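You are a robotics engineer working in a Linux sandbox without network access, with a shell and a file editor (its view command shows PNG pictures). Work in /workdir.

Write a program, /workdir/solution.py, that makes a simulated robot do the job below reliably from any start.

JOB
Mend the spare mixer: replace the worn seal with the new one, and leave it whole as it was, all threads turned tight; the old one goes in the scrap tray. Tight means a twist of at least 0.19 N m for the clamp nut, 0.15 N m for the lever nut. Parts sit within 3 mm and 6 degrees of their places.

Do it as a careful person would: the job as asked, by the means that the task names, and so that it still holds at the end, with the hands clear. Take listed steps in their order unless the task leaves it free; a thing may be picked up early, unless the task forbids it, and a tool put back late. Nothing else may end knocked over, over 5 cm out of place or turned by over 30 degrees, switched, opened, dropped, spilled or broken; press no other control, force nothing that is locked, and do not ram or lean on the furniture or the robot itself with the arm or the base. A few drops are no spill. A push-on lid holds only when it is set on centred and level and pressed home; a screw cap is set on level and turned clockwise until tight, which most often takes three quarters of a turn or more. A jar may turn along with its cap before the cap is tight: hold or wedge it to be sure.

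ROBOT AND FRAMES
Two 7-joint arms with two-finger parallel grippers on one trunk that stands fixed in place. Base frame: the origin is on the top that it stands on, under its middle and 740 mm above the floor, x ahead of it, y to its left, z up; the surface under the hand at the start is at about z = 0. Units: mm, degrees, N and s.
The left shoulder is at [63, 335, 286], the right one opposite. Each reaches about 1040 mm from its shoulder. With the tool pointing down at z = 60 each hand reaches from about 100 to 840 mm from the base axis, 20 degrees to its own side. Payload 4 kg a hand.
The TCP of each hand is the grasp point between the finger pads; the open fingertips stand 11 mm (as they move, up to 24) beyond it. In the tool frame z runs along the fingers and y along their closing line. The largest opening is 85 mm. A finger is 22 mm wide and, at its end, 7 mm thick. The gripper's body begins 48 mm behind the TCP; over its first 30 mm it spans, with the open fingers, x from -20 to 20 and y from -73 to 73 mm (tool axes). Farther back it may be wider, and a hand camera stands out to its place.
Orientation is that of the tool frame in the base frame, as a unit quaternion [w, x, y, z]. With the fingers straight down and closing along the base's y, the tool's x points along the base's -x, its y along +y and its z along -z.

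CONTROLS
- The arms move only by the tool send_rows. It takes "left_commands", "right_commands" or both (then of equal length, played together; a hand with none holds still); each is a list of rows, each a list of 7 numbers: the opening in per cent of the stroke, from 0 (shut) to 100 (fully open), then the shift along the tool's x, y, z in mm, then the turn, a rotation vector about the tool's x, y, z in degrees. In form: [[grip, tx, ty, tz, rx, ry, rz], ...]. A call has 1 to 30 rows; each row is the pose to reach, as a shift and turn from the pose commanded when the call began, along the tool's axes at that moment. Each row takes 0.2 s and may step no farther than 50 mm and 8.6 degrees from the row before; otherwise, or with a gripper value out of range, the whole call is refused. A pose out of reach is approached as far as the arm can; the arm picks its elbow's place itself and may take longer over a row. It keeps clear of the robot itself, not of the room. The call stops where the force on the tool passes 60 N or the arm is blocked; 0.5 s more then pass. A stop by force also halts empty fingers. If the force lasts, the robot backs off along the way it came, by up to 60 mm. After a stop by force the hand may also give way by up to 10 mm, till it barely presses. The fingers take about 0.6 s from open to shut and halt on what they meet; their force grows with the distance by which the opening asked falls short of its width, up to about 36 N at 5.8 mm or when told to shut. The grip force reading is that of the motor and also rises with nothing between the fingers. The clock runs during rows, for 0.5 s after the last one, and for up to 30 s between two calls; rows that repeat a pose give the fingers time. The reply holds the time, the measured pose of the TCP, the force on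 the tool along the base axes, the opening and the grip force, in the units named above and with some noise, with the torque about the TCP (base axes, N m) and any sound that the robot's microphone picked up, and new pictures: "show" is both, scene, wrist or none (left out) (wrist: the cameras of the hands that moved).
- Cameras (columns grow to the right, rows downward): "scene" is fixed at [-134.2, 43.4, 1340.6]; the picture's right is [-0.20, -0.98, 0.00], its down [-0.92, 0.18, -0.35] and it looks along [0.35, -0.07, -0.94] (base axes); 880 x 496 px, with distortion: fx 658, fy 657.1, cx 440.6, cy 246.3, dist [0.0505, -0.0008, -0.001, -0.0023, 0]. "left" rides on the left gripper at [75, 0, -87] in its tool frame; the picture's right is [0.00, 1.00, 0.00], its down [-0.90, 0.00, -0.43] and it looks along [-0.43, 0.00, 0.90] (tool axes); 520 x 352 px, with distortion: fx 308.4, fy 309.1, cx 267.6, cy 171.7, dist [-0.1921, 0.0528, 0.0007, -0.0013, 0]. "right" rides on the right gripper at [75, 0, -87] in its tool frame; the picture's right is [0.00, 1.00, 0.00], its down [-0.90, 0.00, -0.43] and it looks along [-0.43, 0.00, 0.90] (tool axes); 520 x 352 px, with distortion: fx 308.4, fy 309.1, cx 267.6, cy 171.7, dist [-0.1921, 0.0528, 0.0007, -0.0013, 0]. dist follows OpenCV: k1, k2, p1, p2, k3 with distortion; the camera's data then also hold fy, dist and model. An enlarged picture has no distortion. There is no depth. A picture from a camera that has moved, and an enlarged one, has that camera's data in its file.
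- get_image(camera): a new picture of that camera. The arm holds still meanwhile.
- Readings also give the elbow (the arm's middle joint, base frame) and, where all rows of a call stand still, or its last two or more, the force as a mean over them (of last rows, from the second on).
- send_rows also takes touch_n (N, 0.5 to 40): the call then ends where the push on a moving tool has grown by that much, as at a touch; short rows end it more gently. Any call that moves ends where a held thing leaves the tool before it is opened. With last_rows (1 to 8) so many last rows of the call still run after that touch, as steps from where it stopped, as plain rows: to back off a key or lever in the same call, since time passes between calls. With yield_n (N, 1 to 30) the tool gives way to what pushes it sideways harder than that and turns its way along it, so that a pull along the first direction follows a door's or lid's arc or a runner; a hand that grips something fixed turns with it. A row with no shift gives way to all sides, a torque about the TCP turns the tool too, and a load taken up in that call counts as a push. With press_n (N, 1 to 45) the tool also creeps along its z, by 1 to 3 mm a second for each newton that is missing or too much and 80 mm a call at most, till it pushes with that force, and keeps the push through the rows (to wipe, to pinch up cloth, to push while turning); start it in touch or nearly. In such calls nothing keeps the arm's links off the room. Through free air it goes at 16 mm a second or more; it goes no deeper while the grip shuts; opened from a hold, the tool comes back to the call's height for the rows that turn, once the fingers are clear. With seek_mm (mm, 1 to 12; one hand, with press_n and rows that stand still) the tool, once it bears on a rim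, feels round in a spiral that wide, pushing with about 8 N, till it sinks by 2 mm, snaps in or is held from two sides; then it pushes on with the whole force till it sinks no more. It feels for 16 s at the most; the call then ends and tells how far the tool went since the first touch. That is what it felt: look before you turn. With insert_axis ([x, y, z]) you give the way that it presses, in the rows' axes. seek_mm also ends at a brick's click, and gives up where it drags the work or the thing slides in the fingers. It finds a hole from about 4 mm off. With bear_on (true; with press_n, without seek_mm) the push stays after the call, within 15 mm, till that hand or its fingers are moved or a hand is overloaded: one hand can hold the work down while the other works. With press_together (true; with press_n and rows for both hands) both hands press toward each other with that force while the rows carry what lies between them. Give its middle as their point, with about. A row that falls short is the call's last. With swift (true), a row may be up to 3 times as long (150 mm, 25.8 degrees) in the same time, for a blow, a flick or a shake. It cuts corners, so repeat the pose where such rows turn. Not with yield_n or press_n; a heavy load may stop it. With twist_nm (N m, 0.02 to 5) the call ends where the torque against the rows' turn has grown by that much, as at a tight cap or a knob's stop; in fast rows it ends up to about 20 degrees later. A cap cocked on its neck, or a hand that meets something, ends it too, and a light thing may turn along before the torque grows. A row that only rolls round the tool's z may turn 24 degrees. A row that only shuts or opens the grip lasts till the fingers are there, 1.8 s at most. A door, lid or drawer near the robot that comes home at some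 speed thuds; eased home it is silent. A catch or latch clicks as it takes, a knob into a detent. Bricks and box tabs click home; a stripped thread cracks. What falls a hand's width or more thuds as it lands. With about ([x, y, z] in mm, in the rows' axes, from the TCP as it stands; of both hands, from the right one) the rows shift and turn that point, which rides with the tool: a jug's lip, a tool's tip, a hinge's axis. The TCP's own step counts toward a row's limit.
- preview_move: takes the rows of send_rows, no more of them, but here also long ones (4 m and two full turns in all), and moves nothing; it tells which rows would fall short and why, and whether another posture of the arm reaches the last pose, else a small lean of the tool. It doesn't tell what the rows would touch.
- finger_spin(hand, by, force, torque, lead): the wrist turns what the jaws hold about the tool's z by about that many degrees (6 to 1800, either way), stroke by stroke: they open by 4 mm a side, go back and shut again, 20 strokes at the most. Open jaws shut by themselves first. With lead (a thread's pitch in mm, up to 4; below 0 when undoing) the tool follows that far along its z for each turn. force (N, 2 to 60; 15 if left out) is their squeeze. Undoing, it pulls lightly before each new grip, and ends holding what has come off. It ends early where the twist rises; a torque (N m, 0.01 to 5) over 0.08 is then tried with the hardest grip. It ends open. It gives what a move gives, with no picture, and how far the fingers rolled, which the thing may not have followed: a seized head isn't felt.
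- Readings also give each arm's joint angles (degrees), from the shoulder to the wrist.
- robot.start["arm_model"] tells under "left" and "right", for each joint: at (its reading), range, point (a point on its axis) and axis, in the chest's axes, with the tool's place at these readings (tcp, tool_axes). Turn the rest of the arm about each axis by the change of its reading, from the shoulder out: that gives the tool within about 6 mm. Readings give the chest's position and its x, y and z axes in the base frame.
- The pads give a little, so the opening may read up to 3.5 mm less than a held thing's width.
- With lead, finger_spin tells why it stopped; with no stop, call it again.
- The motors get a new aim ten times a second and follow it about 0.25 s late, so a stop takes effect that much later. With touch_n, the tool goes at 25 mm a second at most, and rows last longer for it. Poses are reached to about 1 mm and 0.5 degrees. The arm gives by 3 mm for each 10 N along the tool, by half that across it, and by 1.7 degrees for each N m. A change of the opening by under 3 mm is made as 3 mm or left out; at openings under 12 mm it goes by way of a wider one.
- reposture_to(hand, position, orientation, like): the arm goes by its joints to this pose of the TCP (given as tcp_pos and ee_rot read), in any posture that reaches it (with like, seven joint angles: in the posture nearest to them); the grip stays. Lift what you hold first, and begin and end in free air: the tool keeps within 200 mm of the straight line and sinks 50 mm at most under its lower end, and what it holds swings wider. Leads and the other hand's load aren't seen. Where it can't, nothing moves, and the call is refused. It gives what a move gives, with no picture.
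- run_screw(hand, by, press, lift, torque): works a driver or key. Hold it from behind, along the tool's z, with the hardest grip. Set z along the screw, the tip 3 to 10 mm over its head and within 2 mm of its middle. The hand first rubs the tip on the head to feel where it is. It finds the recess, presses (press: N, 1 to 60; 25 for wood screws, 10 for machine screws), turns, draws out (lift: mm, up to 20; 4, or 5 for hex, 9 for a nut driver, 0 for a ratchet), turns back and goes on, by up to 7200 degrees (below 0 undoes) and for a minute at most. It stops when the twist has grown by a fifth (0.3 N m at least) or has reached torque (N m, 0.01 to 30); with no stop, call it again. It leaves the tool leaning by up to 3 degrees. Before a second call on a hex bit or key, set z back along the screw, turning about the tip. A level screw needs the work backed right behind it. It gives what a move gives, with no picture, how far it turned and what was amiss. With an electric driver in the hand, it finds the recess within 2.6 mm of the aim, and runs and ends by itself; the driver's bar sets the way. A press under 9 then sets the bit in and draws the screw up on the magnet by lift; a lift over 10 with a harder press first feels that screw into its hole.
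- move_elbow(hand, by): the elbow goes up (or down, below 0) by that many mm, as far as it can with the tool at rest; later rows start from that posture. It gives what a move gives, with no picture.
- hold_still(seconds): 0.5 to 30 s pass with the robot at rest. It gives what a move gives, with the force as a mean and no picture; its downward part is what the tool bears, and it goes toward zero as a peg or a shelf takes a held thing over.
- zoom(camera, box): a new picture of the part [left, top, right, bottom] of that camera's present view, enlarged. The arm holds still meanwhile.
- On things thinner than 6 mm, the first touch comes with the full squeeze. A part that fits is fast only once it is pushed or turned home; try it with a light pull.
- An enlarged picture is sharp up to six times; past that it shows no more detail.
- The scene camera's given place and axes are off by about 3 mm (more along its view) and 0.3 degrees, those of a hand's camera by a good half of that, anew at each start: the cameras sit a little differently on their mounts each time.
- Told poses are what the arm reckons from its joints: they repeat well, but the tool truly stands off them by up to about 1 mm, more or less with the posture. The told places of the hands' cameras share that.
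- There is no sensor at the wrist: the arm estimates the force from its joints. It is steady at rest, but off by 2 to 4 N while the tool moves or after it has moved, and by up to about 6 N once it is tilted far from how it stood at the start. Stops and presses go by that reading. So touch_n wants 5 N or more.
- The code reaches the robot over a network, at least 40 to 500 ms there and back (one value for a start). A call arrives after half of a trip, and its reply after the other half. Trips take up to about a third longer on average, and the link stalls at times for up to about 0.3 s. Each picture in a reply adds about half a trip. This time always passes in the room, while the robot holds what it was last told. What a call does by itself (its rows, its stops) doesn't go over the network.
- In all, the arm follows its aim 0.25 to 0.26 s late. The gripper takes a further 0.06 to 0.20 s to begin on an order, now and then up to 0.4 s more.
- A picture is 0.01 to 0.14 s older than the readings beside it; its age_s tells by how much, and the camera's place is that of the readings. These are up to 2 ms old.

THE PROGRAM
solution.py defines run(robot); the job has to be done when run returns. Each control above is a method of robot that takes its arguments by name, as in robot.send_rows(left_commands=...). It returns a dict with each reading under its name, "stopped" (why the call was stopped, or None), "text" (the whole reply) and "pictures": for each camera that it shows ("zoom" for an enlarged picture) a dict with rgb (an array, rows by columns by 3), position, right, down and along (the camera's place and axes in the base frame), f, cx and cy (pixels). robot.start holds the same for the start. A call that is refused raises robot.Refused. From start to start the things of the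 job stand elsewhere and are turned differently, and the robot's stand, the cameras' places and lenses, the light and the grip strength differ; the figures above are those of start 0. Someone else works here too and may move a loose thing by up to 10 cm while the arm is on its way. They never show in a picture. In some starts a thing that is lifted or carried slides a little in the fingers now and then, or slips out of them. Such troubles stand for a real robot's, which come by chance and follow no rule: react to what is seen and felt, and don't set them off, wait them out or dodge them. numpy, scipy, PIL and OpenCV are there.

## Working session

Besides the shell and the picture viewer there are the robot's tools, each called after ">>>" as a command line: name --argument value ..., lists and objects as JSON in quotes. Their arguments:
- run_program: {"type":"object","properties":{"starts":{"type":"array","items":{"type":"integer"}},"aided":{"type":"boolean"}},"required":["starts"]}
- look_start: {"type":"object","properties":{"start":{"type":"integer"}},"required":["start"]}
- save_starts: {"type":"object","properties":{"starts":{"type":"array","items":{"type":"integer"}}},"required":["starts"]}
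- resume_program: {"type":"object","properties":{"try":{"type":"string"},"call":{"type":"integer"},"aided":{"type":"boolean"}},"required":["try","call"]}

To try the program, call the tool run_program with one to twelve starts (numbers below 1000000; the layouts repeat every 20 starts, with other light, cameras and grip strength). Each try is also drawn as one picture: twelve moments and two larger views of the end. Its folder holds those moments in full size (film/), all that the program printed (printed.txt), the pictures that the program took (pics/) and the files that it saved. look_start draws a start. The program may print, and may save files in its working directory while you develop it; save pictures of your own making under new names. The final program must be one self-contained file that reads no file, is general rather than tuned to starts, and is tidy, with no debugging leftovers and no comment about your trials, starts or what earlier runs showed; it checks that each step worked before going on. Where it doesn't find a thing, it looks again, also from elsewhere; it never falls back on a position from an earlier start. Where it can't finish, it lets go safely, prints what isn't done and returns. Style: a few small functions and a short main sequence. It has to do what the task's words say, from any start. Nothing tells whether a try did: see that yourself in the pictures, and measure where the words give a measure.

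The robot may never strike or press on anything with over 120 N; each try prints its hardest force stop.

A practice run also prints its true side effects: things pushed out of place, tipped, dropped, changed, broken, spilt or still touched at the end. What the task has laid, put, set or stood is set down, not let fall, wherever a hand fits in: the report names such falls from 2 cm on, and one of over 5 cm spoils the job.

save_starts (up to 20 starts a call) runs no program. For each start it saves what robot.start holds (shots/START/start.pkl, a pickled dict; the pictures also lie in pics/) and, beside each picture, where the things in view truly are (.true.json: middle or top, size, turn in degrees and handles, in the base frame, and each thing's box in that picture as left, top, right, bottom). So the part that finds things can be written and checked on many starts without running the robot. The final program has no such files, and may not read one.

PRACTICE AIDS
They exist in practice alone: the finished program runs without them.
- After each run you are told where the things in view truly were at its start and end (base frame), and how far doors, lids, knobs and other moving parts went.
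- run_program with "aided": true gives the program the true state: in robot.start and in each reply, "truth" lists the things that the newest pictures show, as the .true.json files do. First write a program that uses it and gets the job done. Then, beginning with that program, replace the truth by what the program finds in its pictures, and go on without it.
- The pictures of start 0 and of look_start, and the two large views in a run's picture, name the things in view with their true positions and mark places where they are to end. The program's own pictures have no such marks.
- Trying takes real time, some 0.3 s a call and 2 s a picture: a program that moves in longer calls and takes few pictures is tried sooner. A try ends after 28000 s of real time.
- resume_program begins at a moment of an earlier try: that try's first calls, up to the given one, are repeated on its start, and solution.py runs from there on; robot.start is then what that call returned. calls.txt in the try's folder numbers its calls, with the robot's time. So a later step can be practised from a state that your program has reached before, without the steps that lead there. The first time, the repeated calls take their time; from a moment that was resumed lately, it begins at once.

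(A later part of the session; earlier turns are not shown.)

```bash
cd /workdir; ls runs | tail -30; for s in 9 15; do echo == $s; grep -E "SAY|KNOCKED|FIND|==|STOP" runs/048_start$s/log.txt | cut -c1-220 | tail -60; done
```

```text
044_start386
044_start387
044_start388
044_start389
045_start10
045_start16
045_start3
045_start7
046_start10
046_start16
046_start3
046_start8
047_start390
047_start391
047_start392
047_start393
047_start394
047_start395
047_start396
047_start397
047_start398
047_start399
048_start13
048_start14
048_start15
048_start16
048_start2
048_start5
048_start6
048_start9
== 9
  FIND 119 spot new seal [0.58, 0.57, 0.57] [280.2  51.2  12.7 -14.8 -10.2 -32.4] err=[ 3.2 -0.8  4.2] 3.2 tilt=33.0 1.0s
  FIND 120 spot new seal [0.85, 0.85, 0.85] [279.4  51.5  12.7 -15.1 -10.2 -32.4] err=[ 2.4 -0.5  4.2] 2.9 tilt=33.0 0.3s
  FIND 124 pick new seal [0.85, 0.85, 0.19] [278.8  52.6   9.4 -14.1 -10.2 -32.4] err=[1.8 0.6 0.9] 3.9 tilt=33.0 0.4s
SAY new seal: the fingers do not get down round the new seal
== back_off new seal t=386.2 call=127
== recover new seal t=392.2 call=128
== sight_on_table new seal t=392.2 call=128
  FIND 136 sight_on_table new seal [0.46, 0.46, 0.36] [276.   52.4   6.9 -17.2  -2.2  -2.6] err=[-1.   0.4 -1.6] 0.8 tilt=33.0 1.1s
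  FIND 136 sight_on_table new seal/1 [0.36, 0.34, 0.31] [276.1  52.7   1.2 150.9  -2.7  -2.9] err=[-0.9  0.7 -7.3] -11.1 tilt=33.0 1.1s
  FIND 136 sight_on_table new seal/2 [0.46, 0.45, 0.43] [284.9  49.4   1.2 -25.3   1.8  -1.1] err=[ 7.9 -2.6 -7.3] 172.7 tilt=33.0 1.2s
  FIND 136 sight_on_table new seal/3 [0.64, 0.64, 0.61] [284.   48.5   3.2 -30.4  -0.7  -2.5] err=[ 7.  -3.5 -5.3] 167.6 tilt=33.0 1.1s
  FIND 136 sight_on_table new seal [0.61, 0.61, 0.61] [276.8  52.9  12.8 -17.7  -2.6  -2.5] err=[-0.2  0.9  4.3] 0.3 tilt=33.0 2.9s
  FIND 136 sight_on_table new seal/1 [0.37, 0.34, 0.31] [282.3  52.3  27.8 149.8   1.1   0. ] err=[ 5.3  0.3 19.3] -12.2 tilt=33.0 3.7s
  FIND 136 sight_on_table new seal/2 [0.47, 0.45, 0.38] [282.2  48.    6.  -33.3  -3.   -3. ] err=[ 5.2 -4.  -2.5] 164.7 tilt=33.0 3.8s
  FIND 136 sight_on_table new seal/3 [0.61, 0.55, 0.5] [283.7  47.5   6.  -32.6  -1.8  -0.6] err=[ 6.7 -4.5 -2.5] 165.4 tilt=33.0 3.7s
  FIND 136 sight_on_table new seal [0.33, 0.3, 0.29] [275.   50.5  33.9  75.2   3.   -1.5] err=[-2.  -1.5 25.4] -86.8 tilt=33.0 3.4s
  FIND 136 sight_on_table new seal [0.86, 0.85, 0.85] [279.6  51.7  12.1 -13.6 -10.2 -32.6] err=[ 2.6 -0.3  3.6] 4.4 tilt=33.0 8.3s
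== pick new seal t=413.9 call=136
  FIND 138 spot new seal [0.62, 0.62, 0.62] [280.   51.8  12.1 -14.9 -10.2 -32.6] err=[ 3.  -0.2  3.6] 3.1 tilt=33.0 1.0s
  FIND 139 spot new seal [0.86, 0.86, 0.86] [279.2  51.6  12.1 -15.2 -10.2 -32.6] err=[ 2.2 -0.4  3.6] 2.8 tilt=33.0 0.3s
  FIND 143 pick new seal [0.84, 0.84, 0.2] [279.1  52.6   9.8 -14.3 -10.2 -32.6] err=[2.1 0.6 1.3] 3.7 tilt=33.0 0.4s
SAY new seal: the fingers do not get down round the new seal
== back_off new seal t=460.0 call=146
== recover new seal t=466.1 call=147
== sight_on_table new seal t=466.1 call=147
  FIND 155 sight_on_table new seal [0.49, 0.49, 0.36] [276.4  53.9   6.9 -16.3   0.9  -0.2] err=[-0.6  1.9 -1.6] 1.7 tilt=33.0 1.1s
  FIND 155 sight_on_table new seal/1 [0.36, 0.36, 0.35] [ 300.8   61.6    1.5 -122.5    2.    -2.9] err=[23.8  9.6 -7. ] 75.5 tilt=33.0 1.1s
  FIND 155 sight_on_table new seal/2 [0.43, 0.43, 0.42] [281.8  48.7   2.9 -32.5  -2.8  -2.8] err=[ 4.8 -3.3 -5.6] 165.5 tilt=33.0 1.2s
  FIND 155 sight_on_table new seal/3 [0.63, 0.59, 0.59] [283.6  48.1   1.1 -30.7  -2.8  -2.9] err=[ 6.6 -3.9 -7.4] 167.3 tilt=33.0 1.4s
  FIND 155 sight_on_table new seal [0.61, 0.61, 0.6] [276.7  52.8  12.5 -17.4  -3.   -3. ] err=[-0.3  0.8  4. ] 0.6 tilt=33.0 3.3s
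  FIND 155 sight_on_table new seal/1 [0.34, 0.33, 0.32] [281.   53.2  27.2 152.3   1.9   1.7] err=[ 4.   1.2 18.7] -9.7 tilt=33.0 4.6s
  FIND 155 sight_on_table new seal/2 [0.44, 0.44, 0.37] [282.   48.3   6.  -33.   -2.9  -3. ] err=[ 5.  -3.7 -2.5] 165.0 tilt=33.0 3.7s
  FIND 155 sight_on_table new seal/3 [0.58, 0.56, 0.56] [284.4  48.4   6.  -30.7   1.   -2.7] err=[ 7.4 -3.6 -2.5] 167.3 tilt=33.0 3.4s
  FIND 155 sight_on_table new seal [0.34, 0.29, 0.28] [275.1  50.9  32.1  74.7   2.9  -2.5] err=[-1.9 -1.1 23.6] -87.3 tilt=33.0 3.4s
  FIND 155 sight_on_table new seal [0.83, 0.83, 0.83] [279.6  51.6  11.9 -14.4 -10.6 -31.9] err=[ 2.6 -0.4  3.4] 3.6 tilt=33.0 7.9s
== pick new seal t=487.6 call=155
  FIND 157 spot new seal [0.53, 0.53, 0.53] [280.   51.7  11.9 -12.2 -10.6 -31.9] err=[ 3.  -0.3  3.4] 5.8 tilt=33.0 0.9s
  FIND 158 spot new seal [0.84, 0.84, 0.84] [279.4  51.6  11.9 -15.4 -10.6 -31.9] err=[ 2.4 -0.4  3.4] 2.6 tilt=33.0 0.3s
  FIND 162 pick new seal [0.84, 0.84, 0.18] [278.7  52.6   9.5 -13.8 -10.6 -31.9] err=[1.7 0.6 1. ] 4.2 tilt=33.0 0.4s
SAY new seal: the fingers do not get down round the new seal
== back_off new seal t=533.8 call=165
== recover new seal t=539.9 call=166
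== sight_on_table new seal t=539.9 call=166
  FIND 174 sight_on_table new seal [0.48, 0.39, 0.38] [277.   54.1   6.9 -15.6   2.6  -1.9] err=[-0.   2.1 -1.6] 2.4 tilt=33.0 1.1s
  FIND 174 sight_on_table new seal/1 [0.37, 0.31, 0.3] [276.3  52.9   1.4 150.2  -2.4  -3. ] err=[-0.7  0.9 -7.1] -11.8 tilt=33.0 1.1s
  FIND 174 sight_on_table new seal/2 [0.46, 0.45, 0.44] [285.4  49.6   1.2 -26.    2.4  -2.3] err=[ 8.4 -2.4 -7.3] 172.0 tilt=33.0 1.1s
  FIND 174 sight_on_table new seal/3 [0.67, 0.65, 0.61] [284.1  48.6   2.4 -31.   -0.8  -2.6] err=[ 7.1 -3.4 -6.1] 167.0 tilt=33.0 1.1s
  FIND 174 sight_on_table new seal [0.61, 0.61, 0.61] [276.7  53.   13.5 -18.2  -1.8  -2.9] err=[-0.3  1.   5. ] -0.2 tilt=33.0 2.9s
  FIND 174 sight_on_table new seal/1 [0.39, 0.38, 0.34] [282.5  52.5  27.3 149.4   1.3  -0.5] err=[ 5.5  0.5 18.8] -12.6 tilt=33.0 3.4s
  FIND 174 sight_on_table new seal/2 [0.44, 0.38, 0.37] [282.3  48.1   6.1 -32.5  -2.9  -3. ] err=[ 5.3 -3.9 -2.4] 165.5 tilt=33.0 3.5s
  FIND 174 sight_on_table new seal/3 [0.62, 0.61, 0.57] [283.7  47.4   6.  -32.5  -2.3  -0.6] err=[ 6.7 -4.6 -2.5] 165.5 tilt=33.0 3.6s
  FIND 174 sight_on_table new seal [0.33, 0.32, 0.31] [275.3  50.9  32.1  74.3   3.   -2.7] err=[-1.7 -1.1 23.6] -87.7 tilt=33.0 3.5s
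  FIND 174 sight_on_table new seal [0.85, 0.85, 0.85] [279.7  51.8  11.8 -14.8  -9.7 -33.4] err=[ 2.7 -0.2  3.3] 3.2 tilt=33.0 8.9s
== pick new seal t=561.9 call=174
  FIND 176 spot new seal [0.46, 0.46, 0.46] [280.   51.6  11.8 -14.7  -9.7 -33.4] err=[ 3.  -0.4  3.3] 3.3 tilt=33.0 1.0s
  FIND 177 spot new seal [0.86, 0.85, 0.85] [279.4  51.9  11.8 -15.9  -9.7 -33.4] err=[ 2.4 -0.1  3.3] 2.1 tilt=33.0 0.3s
  FIND 181 pick new seal [0.8, 0.19, 0.17] [279.2  52.5  10.3 -15.7  -9.7 -33.4] err=[2.2 0.5 1.8] 2.3 tilt=33.0 0.4s
SAY new seal: the fingers do not get down round the new seal
== back_off new seal t=608.2 call=184
SAY FAILED <run_path>.Trouble: the new seal could not be handled
== 15
  FIND 79 sight_on_table new seal [0.9, 0.89, 0.89] [254.4  70.7  12.6 -31.8 -19.7 -28.7] err=[ 1.4 -2.3  4.1] 4.2 tilt=33.0 19.5s
== pick new seal t=195.0 call=79
  FIND 81 spot new seal [0.71, 0.71, 0.71] [255.8  70.8  12.6 -34.  -19.7 -28.7] err=[ 2.8 -2.2  4.1] 2.0 tilt=33.0 1.0s
  FIND 82 spot new seal [0.9, 0.9, 0.89] [255.1  70.9  12.6 -31.  -19.7 -28.7] err=[ 2.1 -2.1  4.1] 5.0 tilt=33.0 0.3s
  FIND 86 pick new seal [0.85, 0.21, 0.2] [254.4  71.   11.1 -30.4 -19.7 -28.7] err=[ 1.4 -2.   2.6] 5.6 tilt=33.0 0.3s
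SAY new seal: the left arm did not get there: it fell short
== back_off new seal t=239.7 call=89
== pick new seal t=245.9 call=90
  FIND 94 spot new seal [0.73, 0.73, 0.73] [255.8  70.7  12.6 -32.4 -19.7 -28.7] err=[ 2.8 -2.3  4.1] 3.6 tilt=33.0 1.0s
  FIND 95 spot new seal [0.9, 0.89, 0.89] [254.9  70.7  12.6 -31.1 -19.7 -28.7] err=[ 1.9 -2.3  4.1] 4.9 tilt=33.0 0.3s
  FIND 99 pick new seal [0.85, 0.21, 0.2] [254.3  70.8  11.  -31.  -19.7 -28.7] err=[ 1.3 -2.2  2.5] 5.0 tilt=33.0 0.3s
SAY new seal: the left arm did not get there: it fell short
== back_off new seal t=274.8 call=102
== recover new seal t=279.2 call=103
== sight_on_table new seal t=279.2 call=103
  FIND 109 sight_on_table new seal [0.54, 0.54, 0.4] [253.2  73.5   6.9 -33.5   2.8  -2.9] err=[ 0.2  0.5 -1.6] 2.5 tilt=33.0 1.1s
  FIND 109 sight_on_table new seal/1 [0.35, 0.34, 0.28] [266.7  79.9   6.8 -34.3   2.4   1.3] err=[13.7  6.9 -1.7] -178.3 tilt=33.0 1.2s
  FIND 109 sight_on_table new seal/2 [0.43, 0.4, 0.39] [258.8  67.    1.2 -37.8  -2.7  -2.8] err=[ 5.8 -6.  -7.3] 178.2 tilt=33.0 1.0s
  FIND 109 sight_on_table new seal/3 [0.64, 0.6, 0.59] [245.4  76.5   1.1 151.7   2.8   2.6] err=[-7.6  3.5 -7.4] 7.7 tilt=33.0 1.2s
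  FIND 109 sight_on_table new seal [0.66, 0.66, 0.66] [252.2  72.3  11.6 -35.6  -2.9  -3. ] err=[-0.8 -0.7  3.1] 0.4 tilt=33.0 3.1s
  FIND 109 sight_on_table new seal/1 [0.37, 0.33, 0.3] [266.5  78.8  10.6 145.9   1.6   2. ] err=[13.5  5.8  2.1] 1.9 tilt=33.0 4.0s
  FIND 109 sight_on_table new seal/2 [0.4, 0.39, 0.39] [ 251.1   69.3    7.  -180.     0.3    2.8] err=[-1.9 -3.7 -1.5] 36.0 tilt=33.0 3.7s
  FIND 109 sight_on_table new seal/3 [0.56, 0.5, 0.47] [272.3  66.2  27.9 135.9  -2.4  -2.7] err=[19.3 -6.8 19.4] -8.1 tilt=33.0 3.8s
  FIND 109 sight_on_table new seal [0.91, 0.91, 0.91] [254.8  70.9  13.  -30.9 -19.5 -29. ] err=[ 1.8 -2.1  4.5] 5.1 tilt=33.0 8.5s
== pick new seal t=290.1 call=109
  FIND 111 spot new seal [0.59, 0.59, 0.59] [255.8  70.7  13.  -32.6 -19.5 -29. ] err=[ 2.8 -2.3  4.5] 3.4 tilt=33.0 0.9s
  FIND 112 spot new seal [0.89, 0.89, 0.89] [255.   70.8  13.  -31.  -19.5 -29. ] err=[ 2.  -2.2  4.5] 5.0 tilt=33.0 0.3s
  FIND 116 pick new seal [0.85, 0.84, 0.22] [254.5  71.1  11.3 -31.  -19.5 -29. ] err=[ 1.5 -1.9  2.8] 5.0 tilt=33.0 0.3s
SAY new seal: the left arm did not get there: it fell short
== back_off new seal t=333.4 call=119
== pick new seal t=337.9 call=120
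  FIND 122 spot new seal [0.71, 0.71, 0.71] [255.7  70.1  13.  -29.9 -19.5 -29. ] err=[ 2.7 -2.9  4.5] 6.1 tilt=33.0 1.0s
  FIND 123 spot new seal [0.89, 0.89, 0.89] [255.   70.4  13.  -31.  -19.5 -29. ] err=[ 2.  -2.6  4.5] 5.0 tilt=33.0 0.3s
  FIND 127 pick new seal [0.85, 0.84, 0.21] [254.4  71.   11.  -31.1 -19.5 -29. ] err=[ 1.4 -2.   2.5] 4.9 tilt=33.0 0.3s
SAY new seal: the left arm did not get there: it fell short
== back_off new seal t=352.8 call=129
== recover new seal t=357.3 call=130
== sight_on_table new seal t=357.3 call=130
  FIND 136 sight_on_table new seal [0.55, 0.55, 0.4] [253.3  72.    6.9 -34.8  -2.7  -2.9] err=[ 0.3 -1.  -1.6] 1.2 tilt=33.0 1.2s
  FIND 136 sight_on_table new seal/1 [0.35, 0.34, 0.29] [249.9  64.    3.   26.5   2.3  -2.5] err=[-3.1 -9.  -5.5] -117.5 tilt=33.0 1.0s
  FIND 136 sight_on_table new seal/2 [0.44, 0.43, 0.42] [259.1  67.4   1.2 -35.3  -2.1  -2.9] err=[ 6.1 -5.6 -7.3] -179.3 tilt=33.0 1.2s
  FIND 136 sight_on_table new seal/3 [0.58, 0.58, 0.52] [257.7  67.8   3.3 -38.3  -1.3  -2.9] err=[ 4.7 -5.2 -5.2] 177.7 tilt=33.0 1.2s
  FIND 136 sight_on_table new seal [0.65, 0.65, 0.65] [252.1  72.6  11.3 -35.7  -2.7  -2.9] err=[-0.9 -0.4  2.8] 0.3 tilt=33.0 3.0s
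  FIND 136 sight_on_table new seal/1 [0.34, 0.33, 0.32] [266.4  78.2  12.6 130.2  -2.8  -2.1] err=[13.4  5.2  4.1] -13.8 tilt=33.0 3.5s
  FIND 136 sight_on_table new seal/2 [0.52, 0.51, 0.49] [269.3  67.9  29.3 140.3   1.1   2.9] err=[16.3 -5.1 20.8] -3.7 tilt=33.0 3.4s
  FIND 136 sight_on_table new seal/3 [0.65, 0.6, 0.56] [273.1  66.8  28.  128.6  -1.   -2.5] err=[20.1 -6.2 19.5] -15.4 tilt=33.0 3.8s
  FIND 136 sight_on_table new seal [0.9, 0.9, 0.9] [254.7  71.   11.9 -30.8 -19.2 -28.1] err=[ 1.7 -2.   3.4] 5.2 tilt=33.0 8.3s
== pick new seal t=368.0 call=136
  FIND 138 spot new seal [0.7, 0.7, 0.7] [255.4  71.   11.9 -32.4 -19.2 -28.1] err=[ 2.4 -2.   3.4] 3.6 tilt=33.0 1.1s
  FIND 139 spot new seal [0.9, 0.9, 0.9] [254.6  71.   11.9 -31.3 -19.2 -28.1] err=[ 1.6 -2.   3.4] 4.7 tilt=33.0 0.2s
  FIND 143 pick new seal [0.89, 0.88, 0.21] [254.1  71.1  10.3 -30.9 -19.2 -28.1] err=[ 1.1 -1.9  1.8] 5.1 tilt=33.0 0.3s
SAY new seal: the left arm did not get there: it fell short
== back_off new seal t=411.6 call=146
== pick new seal t=416.0 call=147
  FIND 151 spot new seal [0.59, 0.59, 0.59] [255.5  70.6  11.9 -33.1 -19.2 -28.1] err=[ 2.5 -2.4  3.4] 2.9 tilt=33.0 1.0s
  FIND 152 spot new seal [0.91, 0.91, 0.91] [254.9  71.   11.9 -31.2 -19.2 -28.1] err=[ 1.9 -2.   3.4] 4.8 tilt=33.0 0.3s
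  FIND 156 pick new seal [0.88, 0.23, 0.22] [254.2  71.1  10.6 -30.9 -19.2 -28.1] err=[ 1.2 -1.9  2.1] 5.1 tilt=33.0 0.4s
SAY new seal: the left arm did not get there: it fell short
== back_off new seal t=443.7 call=159
SAY FAILED <run_path>.Trouble: the new seal could not be handled
```

```bash
cd /workdir; sed -n 1,440p core.py
```

```text
"""Mends the mixer tap: strips it down to the worn seal, scraps that, fits the new one and rebuilds the tap.

Units are mm, degrees and N, in the base frame. A pose is (x, y, z of the foot, yaw, lean about x, lean about y).
A hand's heading is the direction in which its camera stands out.
"""
import copy
from contextlib import suppress
from dataclasses import dataclass, replace

import cv2
import numpy as np
from scipy.spatial.distance import cdist
from scipy.spatial.transform import Rotation

RNG = np.random.default_rng(0)
FLIP = np.diag([1.0, -1.0, -1.0])  # between the tool's axes and the hand's, whose z points up
UP = np.array([0.0, 0.0, 1.0])
OPEN = 85
LEANS = (-54, 35)  # between these the hand swings to stand a fallen part up
TABLE = np.stack(np.meshgrid(np.arange(0, 800, 5.0), np.arange(-500, 700, 5.0), [0.0], indexing="ij"), -1)[:, :, 0]


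class Trouble(Exception):
    """A step did not work, and may be tried anew."""


class Lost(Exception):
    """A thing cannot be found from anywhere."""


# ---------------------------------------------------------------- geometry

def wrap(angle, period=360):
    return (angle + period / 2) % period - period / 2


def unit(angle):
    return np.array([np.cos(np.radians(angle)), np.sin(np.radians(angle)), 0.0])


def bearing(vector):
    return np.degrees(np.arctan2(vector[1], vector[0]))


def apart(a, b):
    return np.hypot(a[0] - b[0], a[1] - b[1])


def turn(vector):
    return Rotation.from_rotvec(vector, degrees=True).as_matrix()


def axes_of(poses):
    return Rotation.from_euler("zxy", poses[..., 3:], degrees=True).as_matrix()


def fingertips(width):
    """How far the fingertips stand beyond the TCP at an opening."""
    return 57.15 * np.sqrt(1 - (width / 114.3 - 0.089) ** 2) - 32.6


# ---------------------------------------------------------------- the parts
# An outline holds points on a part's edges, the way each edge runs, the side from which it can be seen,
# and, for the contour of a round wall, the wall's radius along its axis.

def ring(radius, z, x=0, y=0, side=0, face=0):
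    out = np.array([unit(a) for a in np.linspace(0, 360, int(18 + 2.5 * radius), endpoint=False)])
    return np.array([radius * out + [x, y, z], 0.2 * np.cross(out, UP), side * out + face * UP, 0 * out])


def line(a, b, count, side=(0, 0, 0), radius=0):
    run = np.subtract(b, a)
    points, way = a + np.outer((np.arange(count) + 0.5) / count, run), run / np.linalg.norm(run)
    return np.array(np.broadcast_arrays(points, 0.2 * way, side, radius * way))


def join(*pieces):
    return np.concatenate(pieces, axis=1)


def polygon(sides, across, z, count):
    corners = [across / 2 / np.cos(np.pi / sides) * unit(90 + (k + 0.5) * 360 / sides) + z * UP
               for k in range(sides + 1)]
    return join(*(line(a, b, count) for a, b in zip(corners, corners[1:])))


def wall(radius, low, high):
    return join(*(line(low * UP, high * UP, int(6 + 0.6 * (high - low)), radius=r) for r in (radius, -radius)))


def drum(radius, low, high):
    return join(wall(radius, low, high), ring(radius, low, side=1, face=-1), ring(radius, high, side=1, face=1))


def hex_bar(across, low, high):
    """The half of a hexagonal bar that shows when it lies on a flat."""
    corners = [across / 3 ** 0.5 * unit(a) for a in (90, 150, 210, 270)]
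    return join(*(line(a + low * UP, a + high * UP, 24) for a in corners),
                *(line(a + z * UP, b + z * UP, 10) for a, b in zip(corners, corners[1:]) for z in (low, high)))


def handle(root, tip):
    """The two long edges of the lever's handle, at these heights."""
    return join(*(line((24, y, root), (80, y, tip), 20) for y in (-9.5, 9.5)))


def is_blue(r, g, b):
    return (b > 1.15 * r + 5) & (b > g)


def is_red(r, g, b):
    return (r > 2.2 * g) & (r > 2.2 * b) & (r > 40)


def is_pale(r, g, b):
    return g > 85


def is_dark(r, g, b):
    return (r < 105) & (g < 90) & ~is_blue(r, g, b)


@dataclass(eq=False)
class Part:
    name: str
    outline: np.ndarray
    width: float
    height: float
    tips: float = 0      # height of the fingertips over its foot when it is gripped
    seat: float = 0      # height of its foot on the mixer
    period: float = 0    # the turn after which it looks the same; 0 for a round part
    flats: float = 0     # the turn between two ways to grip it; 0 for any way
    pitch: float = 0
    turns: float = 0
    tight: float = 0     # the twist, in N m, to which a nut is turned
    tint: object = None  # a test for the colour of its middle
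    others: tuple = ()   # other grips: each one's shift along the yaw, its turn, its width and the fingertips' height
    fallen: bool = False
    rolls: bool = False  # whether it lies on its round side
    pivot: tuple = ()    # of a fallen part: the height of the point to hold it by, before and after a quarter turn
    slant: float = 0     # of a flat part on its edge: how far to slant it so that it tips over when it is let go

    @property
    def grip(self):
        """Height of the TCP over its foot when it is gripped."""
        return self.tips + fingertips(self.width)

    @property
    def rest(self):
        """Height of its foot when it is set on the mixer and not yet screwed down."""
        return self.seat + self.pitch * self.turns


SEAL = join(ring(17.2, 7), ring(17.2, 0, side=1), ring(4, 7, x=8), ring(4, 7, x=-8),
            ring(2.6, 7, y=10.9), ring(2.6, 7, y=-10.9))
STEM = Part("stem", join(polygon(4, 8.6, 72, 8), *(edge for a in (45, 135, 225, 315) for edge in (
    line(6.2 * unit(a) + 55 * UP, 6.2 * unit(a) + 71 * UP, 8, unit(a)),
    line(6.3 * unit(a) + 54 * UP, 6.3 * unit(a + 90) + 54 * UP, 8, unit(a + 45))))), 9, 55, period=90)
LEVER_NUT = Part("lever nut", join(ring(11.9, 14.2), ring(11.9, 14.2), ring(12, 0.7, side=1)),
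                 25, 15, tips=1.5, seat=167, pitch=1, turns=6.1, tight=0.22, tint=is_pale)
LEVER = Part("lever", join(ring(21, 19, side=-1), ring(21, 19, side=-1), ring(21, -0.5, side=1),
                           polygon(4, 9.4, 20, 10), handle(17, 26)),
             42, 20, tips=3, seat=147, period=360, flats=360,
             others=[*((0, angle, 42, 3) for angle in (0, 33, -33)), *((x, 0, 19, 4 + x / 6) for x in (36, 50, 64))])
HANDLE = replace(LEVER, name="lever's handle", width=19, height=30, tips=15)
COVER = Part("cover", join(ring(27.3, 70), ring(11.7, 70), ring(27.5, 0, side=1)), 55, 70, tips=40, seat=76)
CLAMP_NUT = Part("clamp nut", join(polygon(6, 43.2, 63.5, 12), ring(11.2, 63.5), ring(22, 0.3, side=1)),
                 44, 64, tips=36, seat=78.5, period=60, flats=60, pitch=1.5, turns=3, tight=0.3)
RING = Part("thrust ring", join(ring(17.85, 8), ring(11.3, 8), ring(17.85, 0, side=1)), 36, 8, tips=2.5, seat=129)
CARTRIDGE = Part("cartridge", join(ring(17.5, 0, side=1), ring(17.5, 8.3, side=1), ring(17.5, 34.4),
                                   ring(16.6, 35.9, side=1), ring(10.4, 35.8, side=1), ring(10.4, 51.6, side=-1),
                                   ring(9, 53.8, side=1), STEM.outline), 35, 83, tips=15, seat=93, period=90)
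WORN_SEAL = Part("worn seal", SEAL, 35, 7, tips=1, seat=86, period=180)
NEW_SEAL = Part("new seal", SEAL, 35, 7, tips=1, seat=86, period=180, tint=is_blue)
BOSS = Part("seal's seat", join(ring(17.8, 10), ring(25.9, 0.3), ring(3.5, 10, x=8), ring(3.5, 10, x=-8)),
            52, 25, seat=76, period=180)
TRAY = Part("scrap tray", join(*(line((-52, y, 26), (52, y, 26), 24) for y in (-47, 47)),
                               *(line((x, -35, 26), (x, 35, 26), 18) for x in (-64.5, 64.5))),
            130, 4, period=180, tint=is_red)
MIXER_TOP = Part("mixer", join(ring(11.9, 14.2), ring(11.9, 14.2), ring(21, -1, side=-1), ring(27.3, -21, side=1)),
                 55, 15, seat=167)
UPPER = [LEVER_NUT, LEVER, COVER, CLAMP_NUT, RING, CARTRIDGE]  # what lies over the seal, from the top down
STAND_TOP, TRAY_FLOOR, TALLEST = 18, 4, 83


def lying(part, outline, hold, width=None, roll=0, **more):
    """A part on its side, its top end pointing along its yaw, placed by the point at `hold` from its foot."""
    radius = part.width / 2
    outline = outline @ turn(roll * UP) @ turn([0, -90, 0])
    outline[0] += [-hold, 0, radius]
    return Part(part.name, outline, width or part.width, part.width, tips=11 - radius / 5, period=360, flats=180,
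                fallen=True, rolls=True, pivot=(radius, hold), **more)


def inverted(part, outline, hold, **more):
    """A part that stands on its head, with its outline as it then is."""
    radius = part.width / 2
    return Part(part.name, outline, part.width, part.height, tips=hold + 11 - 1.2 * radius, period=part.period,
                flats=min(part.flats, 180), fallen=True, pivot=(hold, radius), **more)


def on_edge(part, tint, *more):
    """A flat part that stands upright or leans back from its yaw, placed by a point clear of what it leans on."""
    outline = join(drum(part.width / 2 - 0.15, 0, part.height), *more)
    outline[0] -= part.height / 2 * UP
    for lean, clear in ((90, 0), (72, 7), (54, 7)):
        middle = unit(lean)[:2] @ [part.height, part.width] / 2
        leaning = outline @ turn([0, -lean, 0])
        leaning[0] += [-clear, 0, middle]
        yield Part(part.name, leaning, part.width, 2 * middle, tips=middle - 4, period=360, flats=180, tint=tint,
                   fallen=True, slant=30, others=() if clear else [(0, 90, part.height, middle - 4)])


LEVER_ON_SIDE = [replace(lying(LEVER, join(drum(21, 0, 19.5), handle(14, 23), handle(19, 28)), 10, roll=roll),
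                         height=height) for roll, height in ((82, 42), (-82, 42), (180, 109))]
FALLEN = {
    LEVER_NUT: [lying(LEVER_NUT, drum(12.3, 0.3, 14.7), 12.5, others=[(-5, 90, 15, 8)]),
                inverted(LEVER_NUT, join(drum(12, 0.7, 14.5), ring(3, 15)), 12.5, tint=is_dark)],
    LEVER: [*LEVER_ON_SIDE,
            inverted(LEVER, join(drum(21, 1, 21), polygon(4, 9.4, 21, 10), handle(9, 5),
                                 line((88, -8, 5), (88, 8, 5), 48)), 17,
                     others=[(0, 33, 42, 3), (0, -33, 42, 3), (36, 0, 19, 2), (55, 0, 19, 2)])],
    COVER: [lying(COVER, drum(27.5, 0, 70), 42, others=[(-7, 90, 70, 30)]),
            inverted(COVER, join(drum(27.4, 0, 70), ring(25.5, 70), ring(11.7, 3, side=-1)), 42)],
    CLAMP_NUT: [lying(CLAMP_NUT, join(wall(22, 0, 18), ring(22, 0, side=1, face=-1), hex_bar(43, 18, 63.5)), 38, 48,
                      others=[(-6, 90, 64, 29)]),
                inverted(CLAMP_NUT, join(ring(22, 64), ring(20.2, 64), ring(11.2, 7, side=-1), polygon(6, 44, 46, 6)),
                         38)],
    RING: [*on_edge(RING, is_dark, ring(11.3, 8, face=1))],
    CARTRIDGE: [lying(CARTRIDGE, join(drum(17.5, 0, 35), ring(17.5, 8.3, side=1), drum(10.4, 36, 53), wall(5, 54, 72)),
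                      24, others=[(-6, 90, 36, 29)])],
    WORN_SEAL: [*on_edge(WORN_SEAL, is_dark)],
    NEW_SEAL: [*on_edge(NEW_SEAL, is_blue)],
}


def grips(shape, pose):
    """A part and its pose as they are, and told for its other grips, which only serve to bring it into the open."""
    yield shape, pose
    for along, angle, width, tips in shape.others:
        outline = shape.outline.copy()
        outline[0, :, 0] -= along
        outline = outline @ turn(angle * UP)
        other = Part(shape.name, outline, width, shape.height, tips, period=360, flats=180, tint=shape.tint,
                     fallen=True)
        yield other, pose + [*(along * axes_of(pose)[:, 0]), angle, 0, 0]


def unrolled(shape, pose):
    """The pose of a part on its round side, told with a slope along its axis and none across."""
    ahead, _, up = axes_of(pose).T
    axes = turn(bearing(ahead) * UP) @ turn([0, -np.degrees(np.arcsin(ahead[2])), 0])
    foot = pose[:3] + shape.width / 2 * (up - axes[:, 2])
    return np.r_[foot, Rotation.from_matrix(axes).as_euler("zxy", degrees=True)]


def squashed(seal, yaw, share):
    """A seal as it looks between the fingers."""
    across = unit(90 - yaw)
    return replace(seal, outline=seal.outline @ (np.eye(3) + (share - 1) * np.outer(across, across)))


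def stroke(part):
    """How far the wrist turns a nut with one grip."""
    return 0 if not part.pitch else 180 if part.flats else 240


# ---------------------------------------------------------------- seeing

class View:
    """A picture with its camera, and for each direction a map of the distance to the next edge that runs that way."""
    WAYS, TRIALS = 12, 150000

    def __init__(self, picture, mount):
        self.rgb = picture["rgb"]
        self.gain = 128 / max(np.median(self.rgb[..., 1]), 20)
        self.lens = (picture["f"], picture.get("fy", picture["f"]), picture["cx"], picture["cy"],
                     picture.get("dist", [0] * 5))
        self.axes = np.array([picture["right"], picture["down"], picture["along"]], float).T
        self.eye = np.array(picture["position"], float) + mount
        soft = cv2.GaussianBlur(np.log(self.rgb.astype(np.float32) + 70), (0, 0), 0.9) * 1000
        gx, gy = cv2.Sobel(soft, -1, 1, 0), cv2.Sobel(soft, -1, 0, 1)
        channel = np.hypot(gx, gy).argmax(2)[..., None]
        gx, gy = (np.take_along_axis(g, channel, 2)[..., 0] for g in (gx, gy))
        self.slope = np.hypot(gx, gy)
        low = max(45, 2.5 * np.median(self.slope))
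        edges = cv2.Canny(gx.astype(np.int16), gy.astype(np.int16), low, 1.5 * low, L2gradient=True)
        _, label, stats, _ = cv2.connectedComponentsWithStats(edges)
        edges = (edges > 0) & (stats[label, cv2.CC_STAT_AREA] >= 12)
        way = np.degrees(np.arctan2(gx, -gy))
        sorts = (edges & (abs(wrap(way - 180 * k / self.WAYS, 180)) < 16) for k in range(self.WAYS))
        self.gaps = np.stack([cv2.distanceTransform(np.uint8(~sort), cv2.DIST_L2, 5) for sort in sorts])

    def within(self, origin, axes):
        """The same view, told in another frame."""
        other = copy.copy(self)
        other.eye, other.axes = (self.eye - origin) @ axes, axes.T @ self.axes
        return other

    def pixels(self, points):
        fx, fy, cx, cy, (k1, k2, p1, p2, k3) = self.lens
        seen = (points - self.eye) @ self.axes
        x, y = (seen[..., i] / np.maximum(seen[..., 2], 1) for i in (0, 1))
        r2 = x * x + y * y
        if k1:
            bend = 1 + r2 * (k1 + r2 * (k2 + r2 * k3))
            x, y = (x * bend + 2 * p1 * x * y + p2 * (r2 + 2 * x * x),
                    y * bend + 2 * p2 * x * y + p1 * (r2 + 2 * y * y))
        u, v = cx + fx * x, cy + fy * y
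        rows, columns = self.slope.shape
        return u, v, (u > 0) & (u < columns - 1) & (v > 0) & (v < rows - 1) & (r2 < 2)

    def sample(self, image, points):
        """The image's values where the points show, and whether they show."""
        u, v, inside = self.pixels(points)
        return image[np.rint(v * inside).astype(int), np.rint(u * inside).astype(int)], inside

    def match(self, outline, poses, slack):
        """For each pose, the share of the outline that lies within about `slack` mm of an edge."""
        points, ahead, side, bulge = outline[:, None] @ axes_of(poses).transpose(0, 2, 1)
        points += poses[:, None, :3]
        if outline[3].any():
            across = np.cross(bulge, self.eye - points)
            points += across * (np.linalg.norm(outline[3], axis=1) / (np.linalg.norm(across, axis=2) + 1e-9))[..., None]
        u, v, inside = self.pixels(points)
        u2, v2, _ = self.pixels(points + ahead)
        way = np.rint(np.arctan2(v2 - v, u2 - u) * self.WAYS / np.pi).astype(int) % self.WAYS
        gap = self.gaps[way, np.rint(v * inside).astype(int), np.rint(u * inside).astype(int)]
        facing = np.einsum("pni,pni->pn", side, self.eye - points) >= 0
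        pixel = np.linalg.norm(self.eye - poses[:, :3], axis=1)[:, None] / self.lens[0]
        hit = np.exp(-0.5 * gap ** 2 / (0.8 + (slack / pixel) ** 2))
        return (hit * inside * facing).sum(1) / np.maximum(facing.sum(1), 1)

    def refine(self, outline, pose, spread, low=-np.inf, high=np.inf):
        """Closes in on the best pose nearby, with an ever tighter cloud of trial poses."""
        cloud = np.diag(np.square(spread))
        for step in range(14):
            poses = np.clip(RNG.multivariate_normal(pose, cloud, 160), low, high)
            best = poses[np.argsort(-self.match(outline, poses, max(0.12, 0.8 * 0.7 ** step)))[:20]]
            cloud = 0.2 * cloud + 0.8 * (best - pose).T @ (best - pose) / len(best)
            pose = best.mean(0)
        return self.match(outline, pose[None], 0.25)[0], pose

    def tinted(self, part, places):
        """Whether the part would show in this picture, with its colour at or near its middle."""
        if not part.tint:
            return self.pixels(places + part.height / 2 * UP)[2]
        near = (-0.2 * part.width, 0, 0.2 * part.width)
        samples = [self.sample(self.rgb, places + [x, y, part.height]) for x in near for y in near]
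        return np.any([inside & part.tint(*colour.T * self.gain) for colour, inside in samples], 0)

    def find(self, part, guess, reach, tries=3):
        """The best fits of a part within `reach` of a guessed pose, as (score, pose), the best first."""
        steps = np.array([2.5, 2.5, 3, min(10, 250 / np.abs(part.outline[0, :, :2]).max()), 5, 5])
        low, high = np.subtract(guess, reach), np.add(guess, reach)
        reach = np.minimum(reach, [np.inf, np.inf, np.inf, part.period / 2, 90, 90])
        ticks = [g + s * np.arange(-(r // s), r // s + 1) for g, r, s in zip(guess, reach, steps)]
        places, angles = (np.stack(np.meshgrid(*three), -1).reshape(-1, 3) for three in (ticks[:3], ticks[3:]))
        places = places[self.tinted(part, places)]
        count = len(places) * len(angles)
        trials = np.arange(count) if count < self.TRIALS else RNG.integers(count, size=self.TRIALS)
        coarse = max(1, count / self.TRIALS) ** 0.2
        poses = np.c_[places[trials // len(angles)], angles[trials % len(angles)]]
        sparse = part.outline[:, ::4 if len(poses) > 3000 else 1]
        chunks = np.array_split(poses, 1 + len(poses) // 2000)
        score = np.hstack([self.match(sparse, chunk, coarse) for chunk in chunks])
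        fits = []
        while len(fits) < tries and score.any():
            pose = poses[score.argmax()]
            fits.append(self.refine(part.outline, pose, np.minimum(reach, 0.6 * coarse * steps), low, high))
            score[(abs(poses - pose) < 1.5 * steps).all(1)] = 0
        fits = [fit for fit in fits if self.tinted(part, fit[1][:3])]
        return sorted(fits, key=lambda fit: -fit[0]) or [(0, np.array(guess, float))]


class Stereo(View):
    """Several views of one place, judged by the best two, as a neighbour may hide a part in the others."""

    def __init__(self, views):
        self.views = views

    def tinted(self, part, places):
        return np.sum([view.tinted(part, places) for view in self.views], 0) > 1

    def match(self, outline, poses, slack):
        return np.sort([view.match(outline, poses, slack + 0.4) for view in self.views], 0)[-2:].mean(0)


def bare_table(views):
    """Places that some view shows as bare wood, and places along their borders."""
    near = (abs(TABLE[..., :2] - (230, 100)) < (130, 220)).all(2)
    hues = [np.diff(np.log(cv2.blur(view.rgb, (3, 3)) + 5.0)) for view in views]
    samples = [view.sample(hue, TABLE) for view, hue in zip(views, hues)]
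    usual = np.median(np.vstack([hue[inside & near] for hue, inside in samples]), 0)
    bare = np.zeros(TABLE.shape[:2], np.uint8)
    for view, hue in zip(views, hues):
        wood = (np.linalg.norm(hue - usual, axis=2) < 0.17) & (view.slope < max(150, 5 * np.median(view.slope)))
        shown, inside = view.sample(cv2.erode(np.uint8(wood), np.ones((3, 3))), TABLE)
        bare |= shown & inside
    bare = cv2.medianBlur(bare, 3)
    border = (cv2.dilate(bare, np.ones((3, 3))) > bare) & (np.indices(bare.shape).sum(0) % 2 == 0)
    return TABLE[::2, ::2][bare[::2, ::2] > 0], TABLE[border][:, :2]


def changes(before, after, known):
    """Where two views from one place show the table differently, known discs aside. The plainest come first."""
    old, new = (np.log(cv2.blur(view.rgb, (2, 2)) + np.float32(20)) for view in (before, after))
    new -= np.median(new - old, (0, 1))
    excess = np.maximum(new - cv2.dilate(old, np.ones((5, 5))), cv2.erode(old, np.ones((5, 5))) - new).max(2)
    contrast = np.multiply(*after.sample(cv2.blur(np.clip(excess - 0.1, 0, 0.3), (3, 3)), TABLE + 12 * UP))
    for x, y, radius, top in known:
        for z in np.linspace(0, top, 8):
            scale = (after.eye[2] - 12) / (after.eye[2] - z)
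            middle = after.eye[:2] + scale * ([x, y] - after.eye[:2])
            contrast[np.linalg.norm(TABLE[..., :2] - middle, axis=2) < scale * radius + 6] = 0
    contrast = cv2.GaussianBlur(contrast, (0, 0), 2.5)
    peaks = (contrast == cv2.dilate(contrast, np.ones((13, 13)))) & (contrast > 0.01)
    return TABLE[peaks][np.argsort(-contrast[peaks])]


# ---------------------------------------------------------------- moving

class Arm:
    """Steers one hand, or the part that it holds: `to` plans a stretch of the way and `run` drives what is planned."""

    def __init__(self, robot, side):
        self.robot, self.side, self.sign = robot, side, 1 if side == "left" else -1
        self.shoulder = np.add(robot.start["arm_model"][side]["point"][1], robot.start["chest position"])
        self.reply, self.width, self.snapped = robot.start, OPEN, False
        self.picture = robot.start["pictures"][side]
        self.start = self.measured()
        self.mount = np.zeros(3)  # how far the camera sits off its told place, in the hand's axes
        self.believe(*self.start, 0)
        self.lean().let_go()

    def reading(self, name):
        return self.reply[f"{self.side}_{name}"]

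    def measured(self):
        w, x, y, z = self.reading("ee_rot")
```

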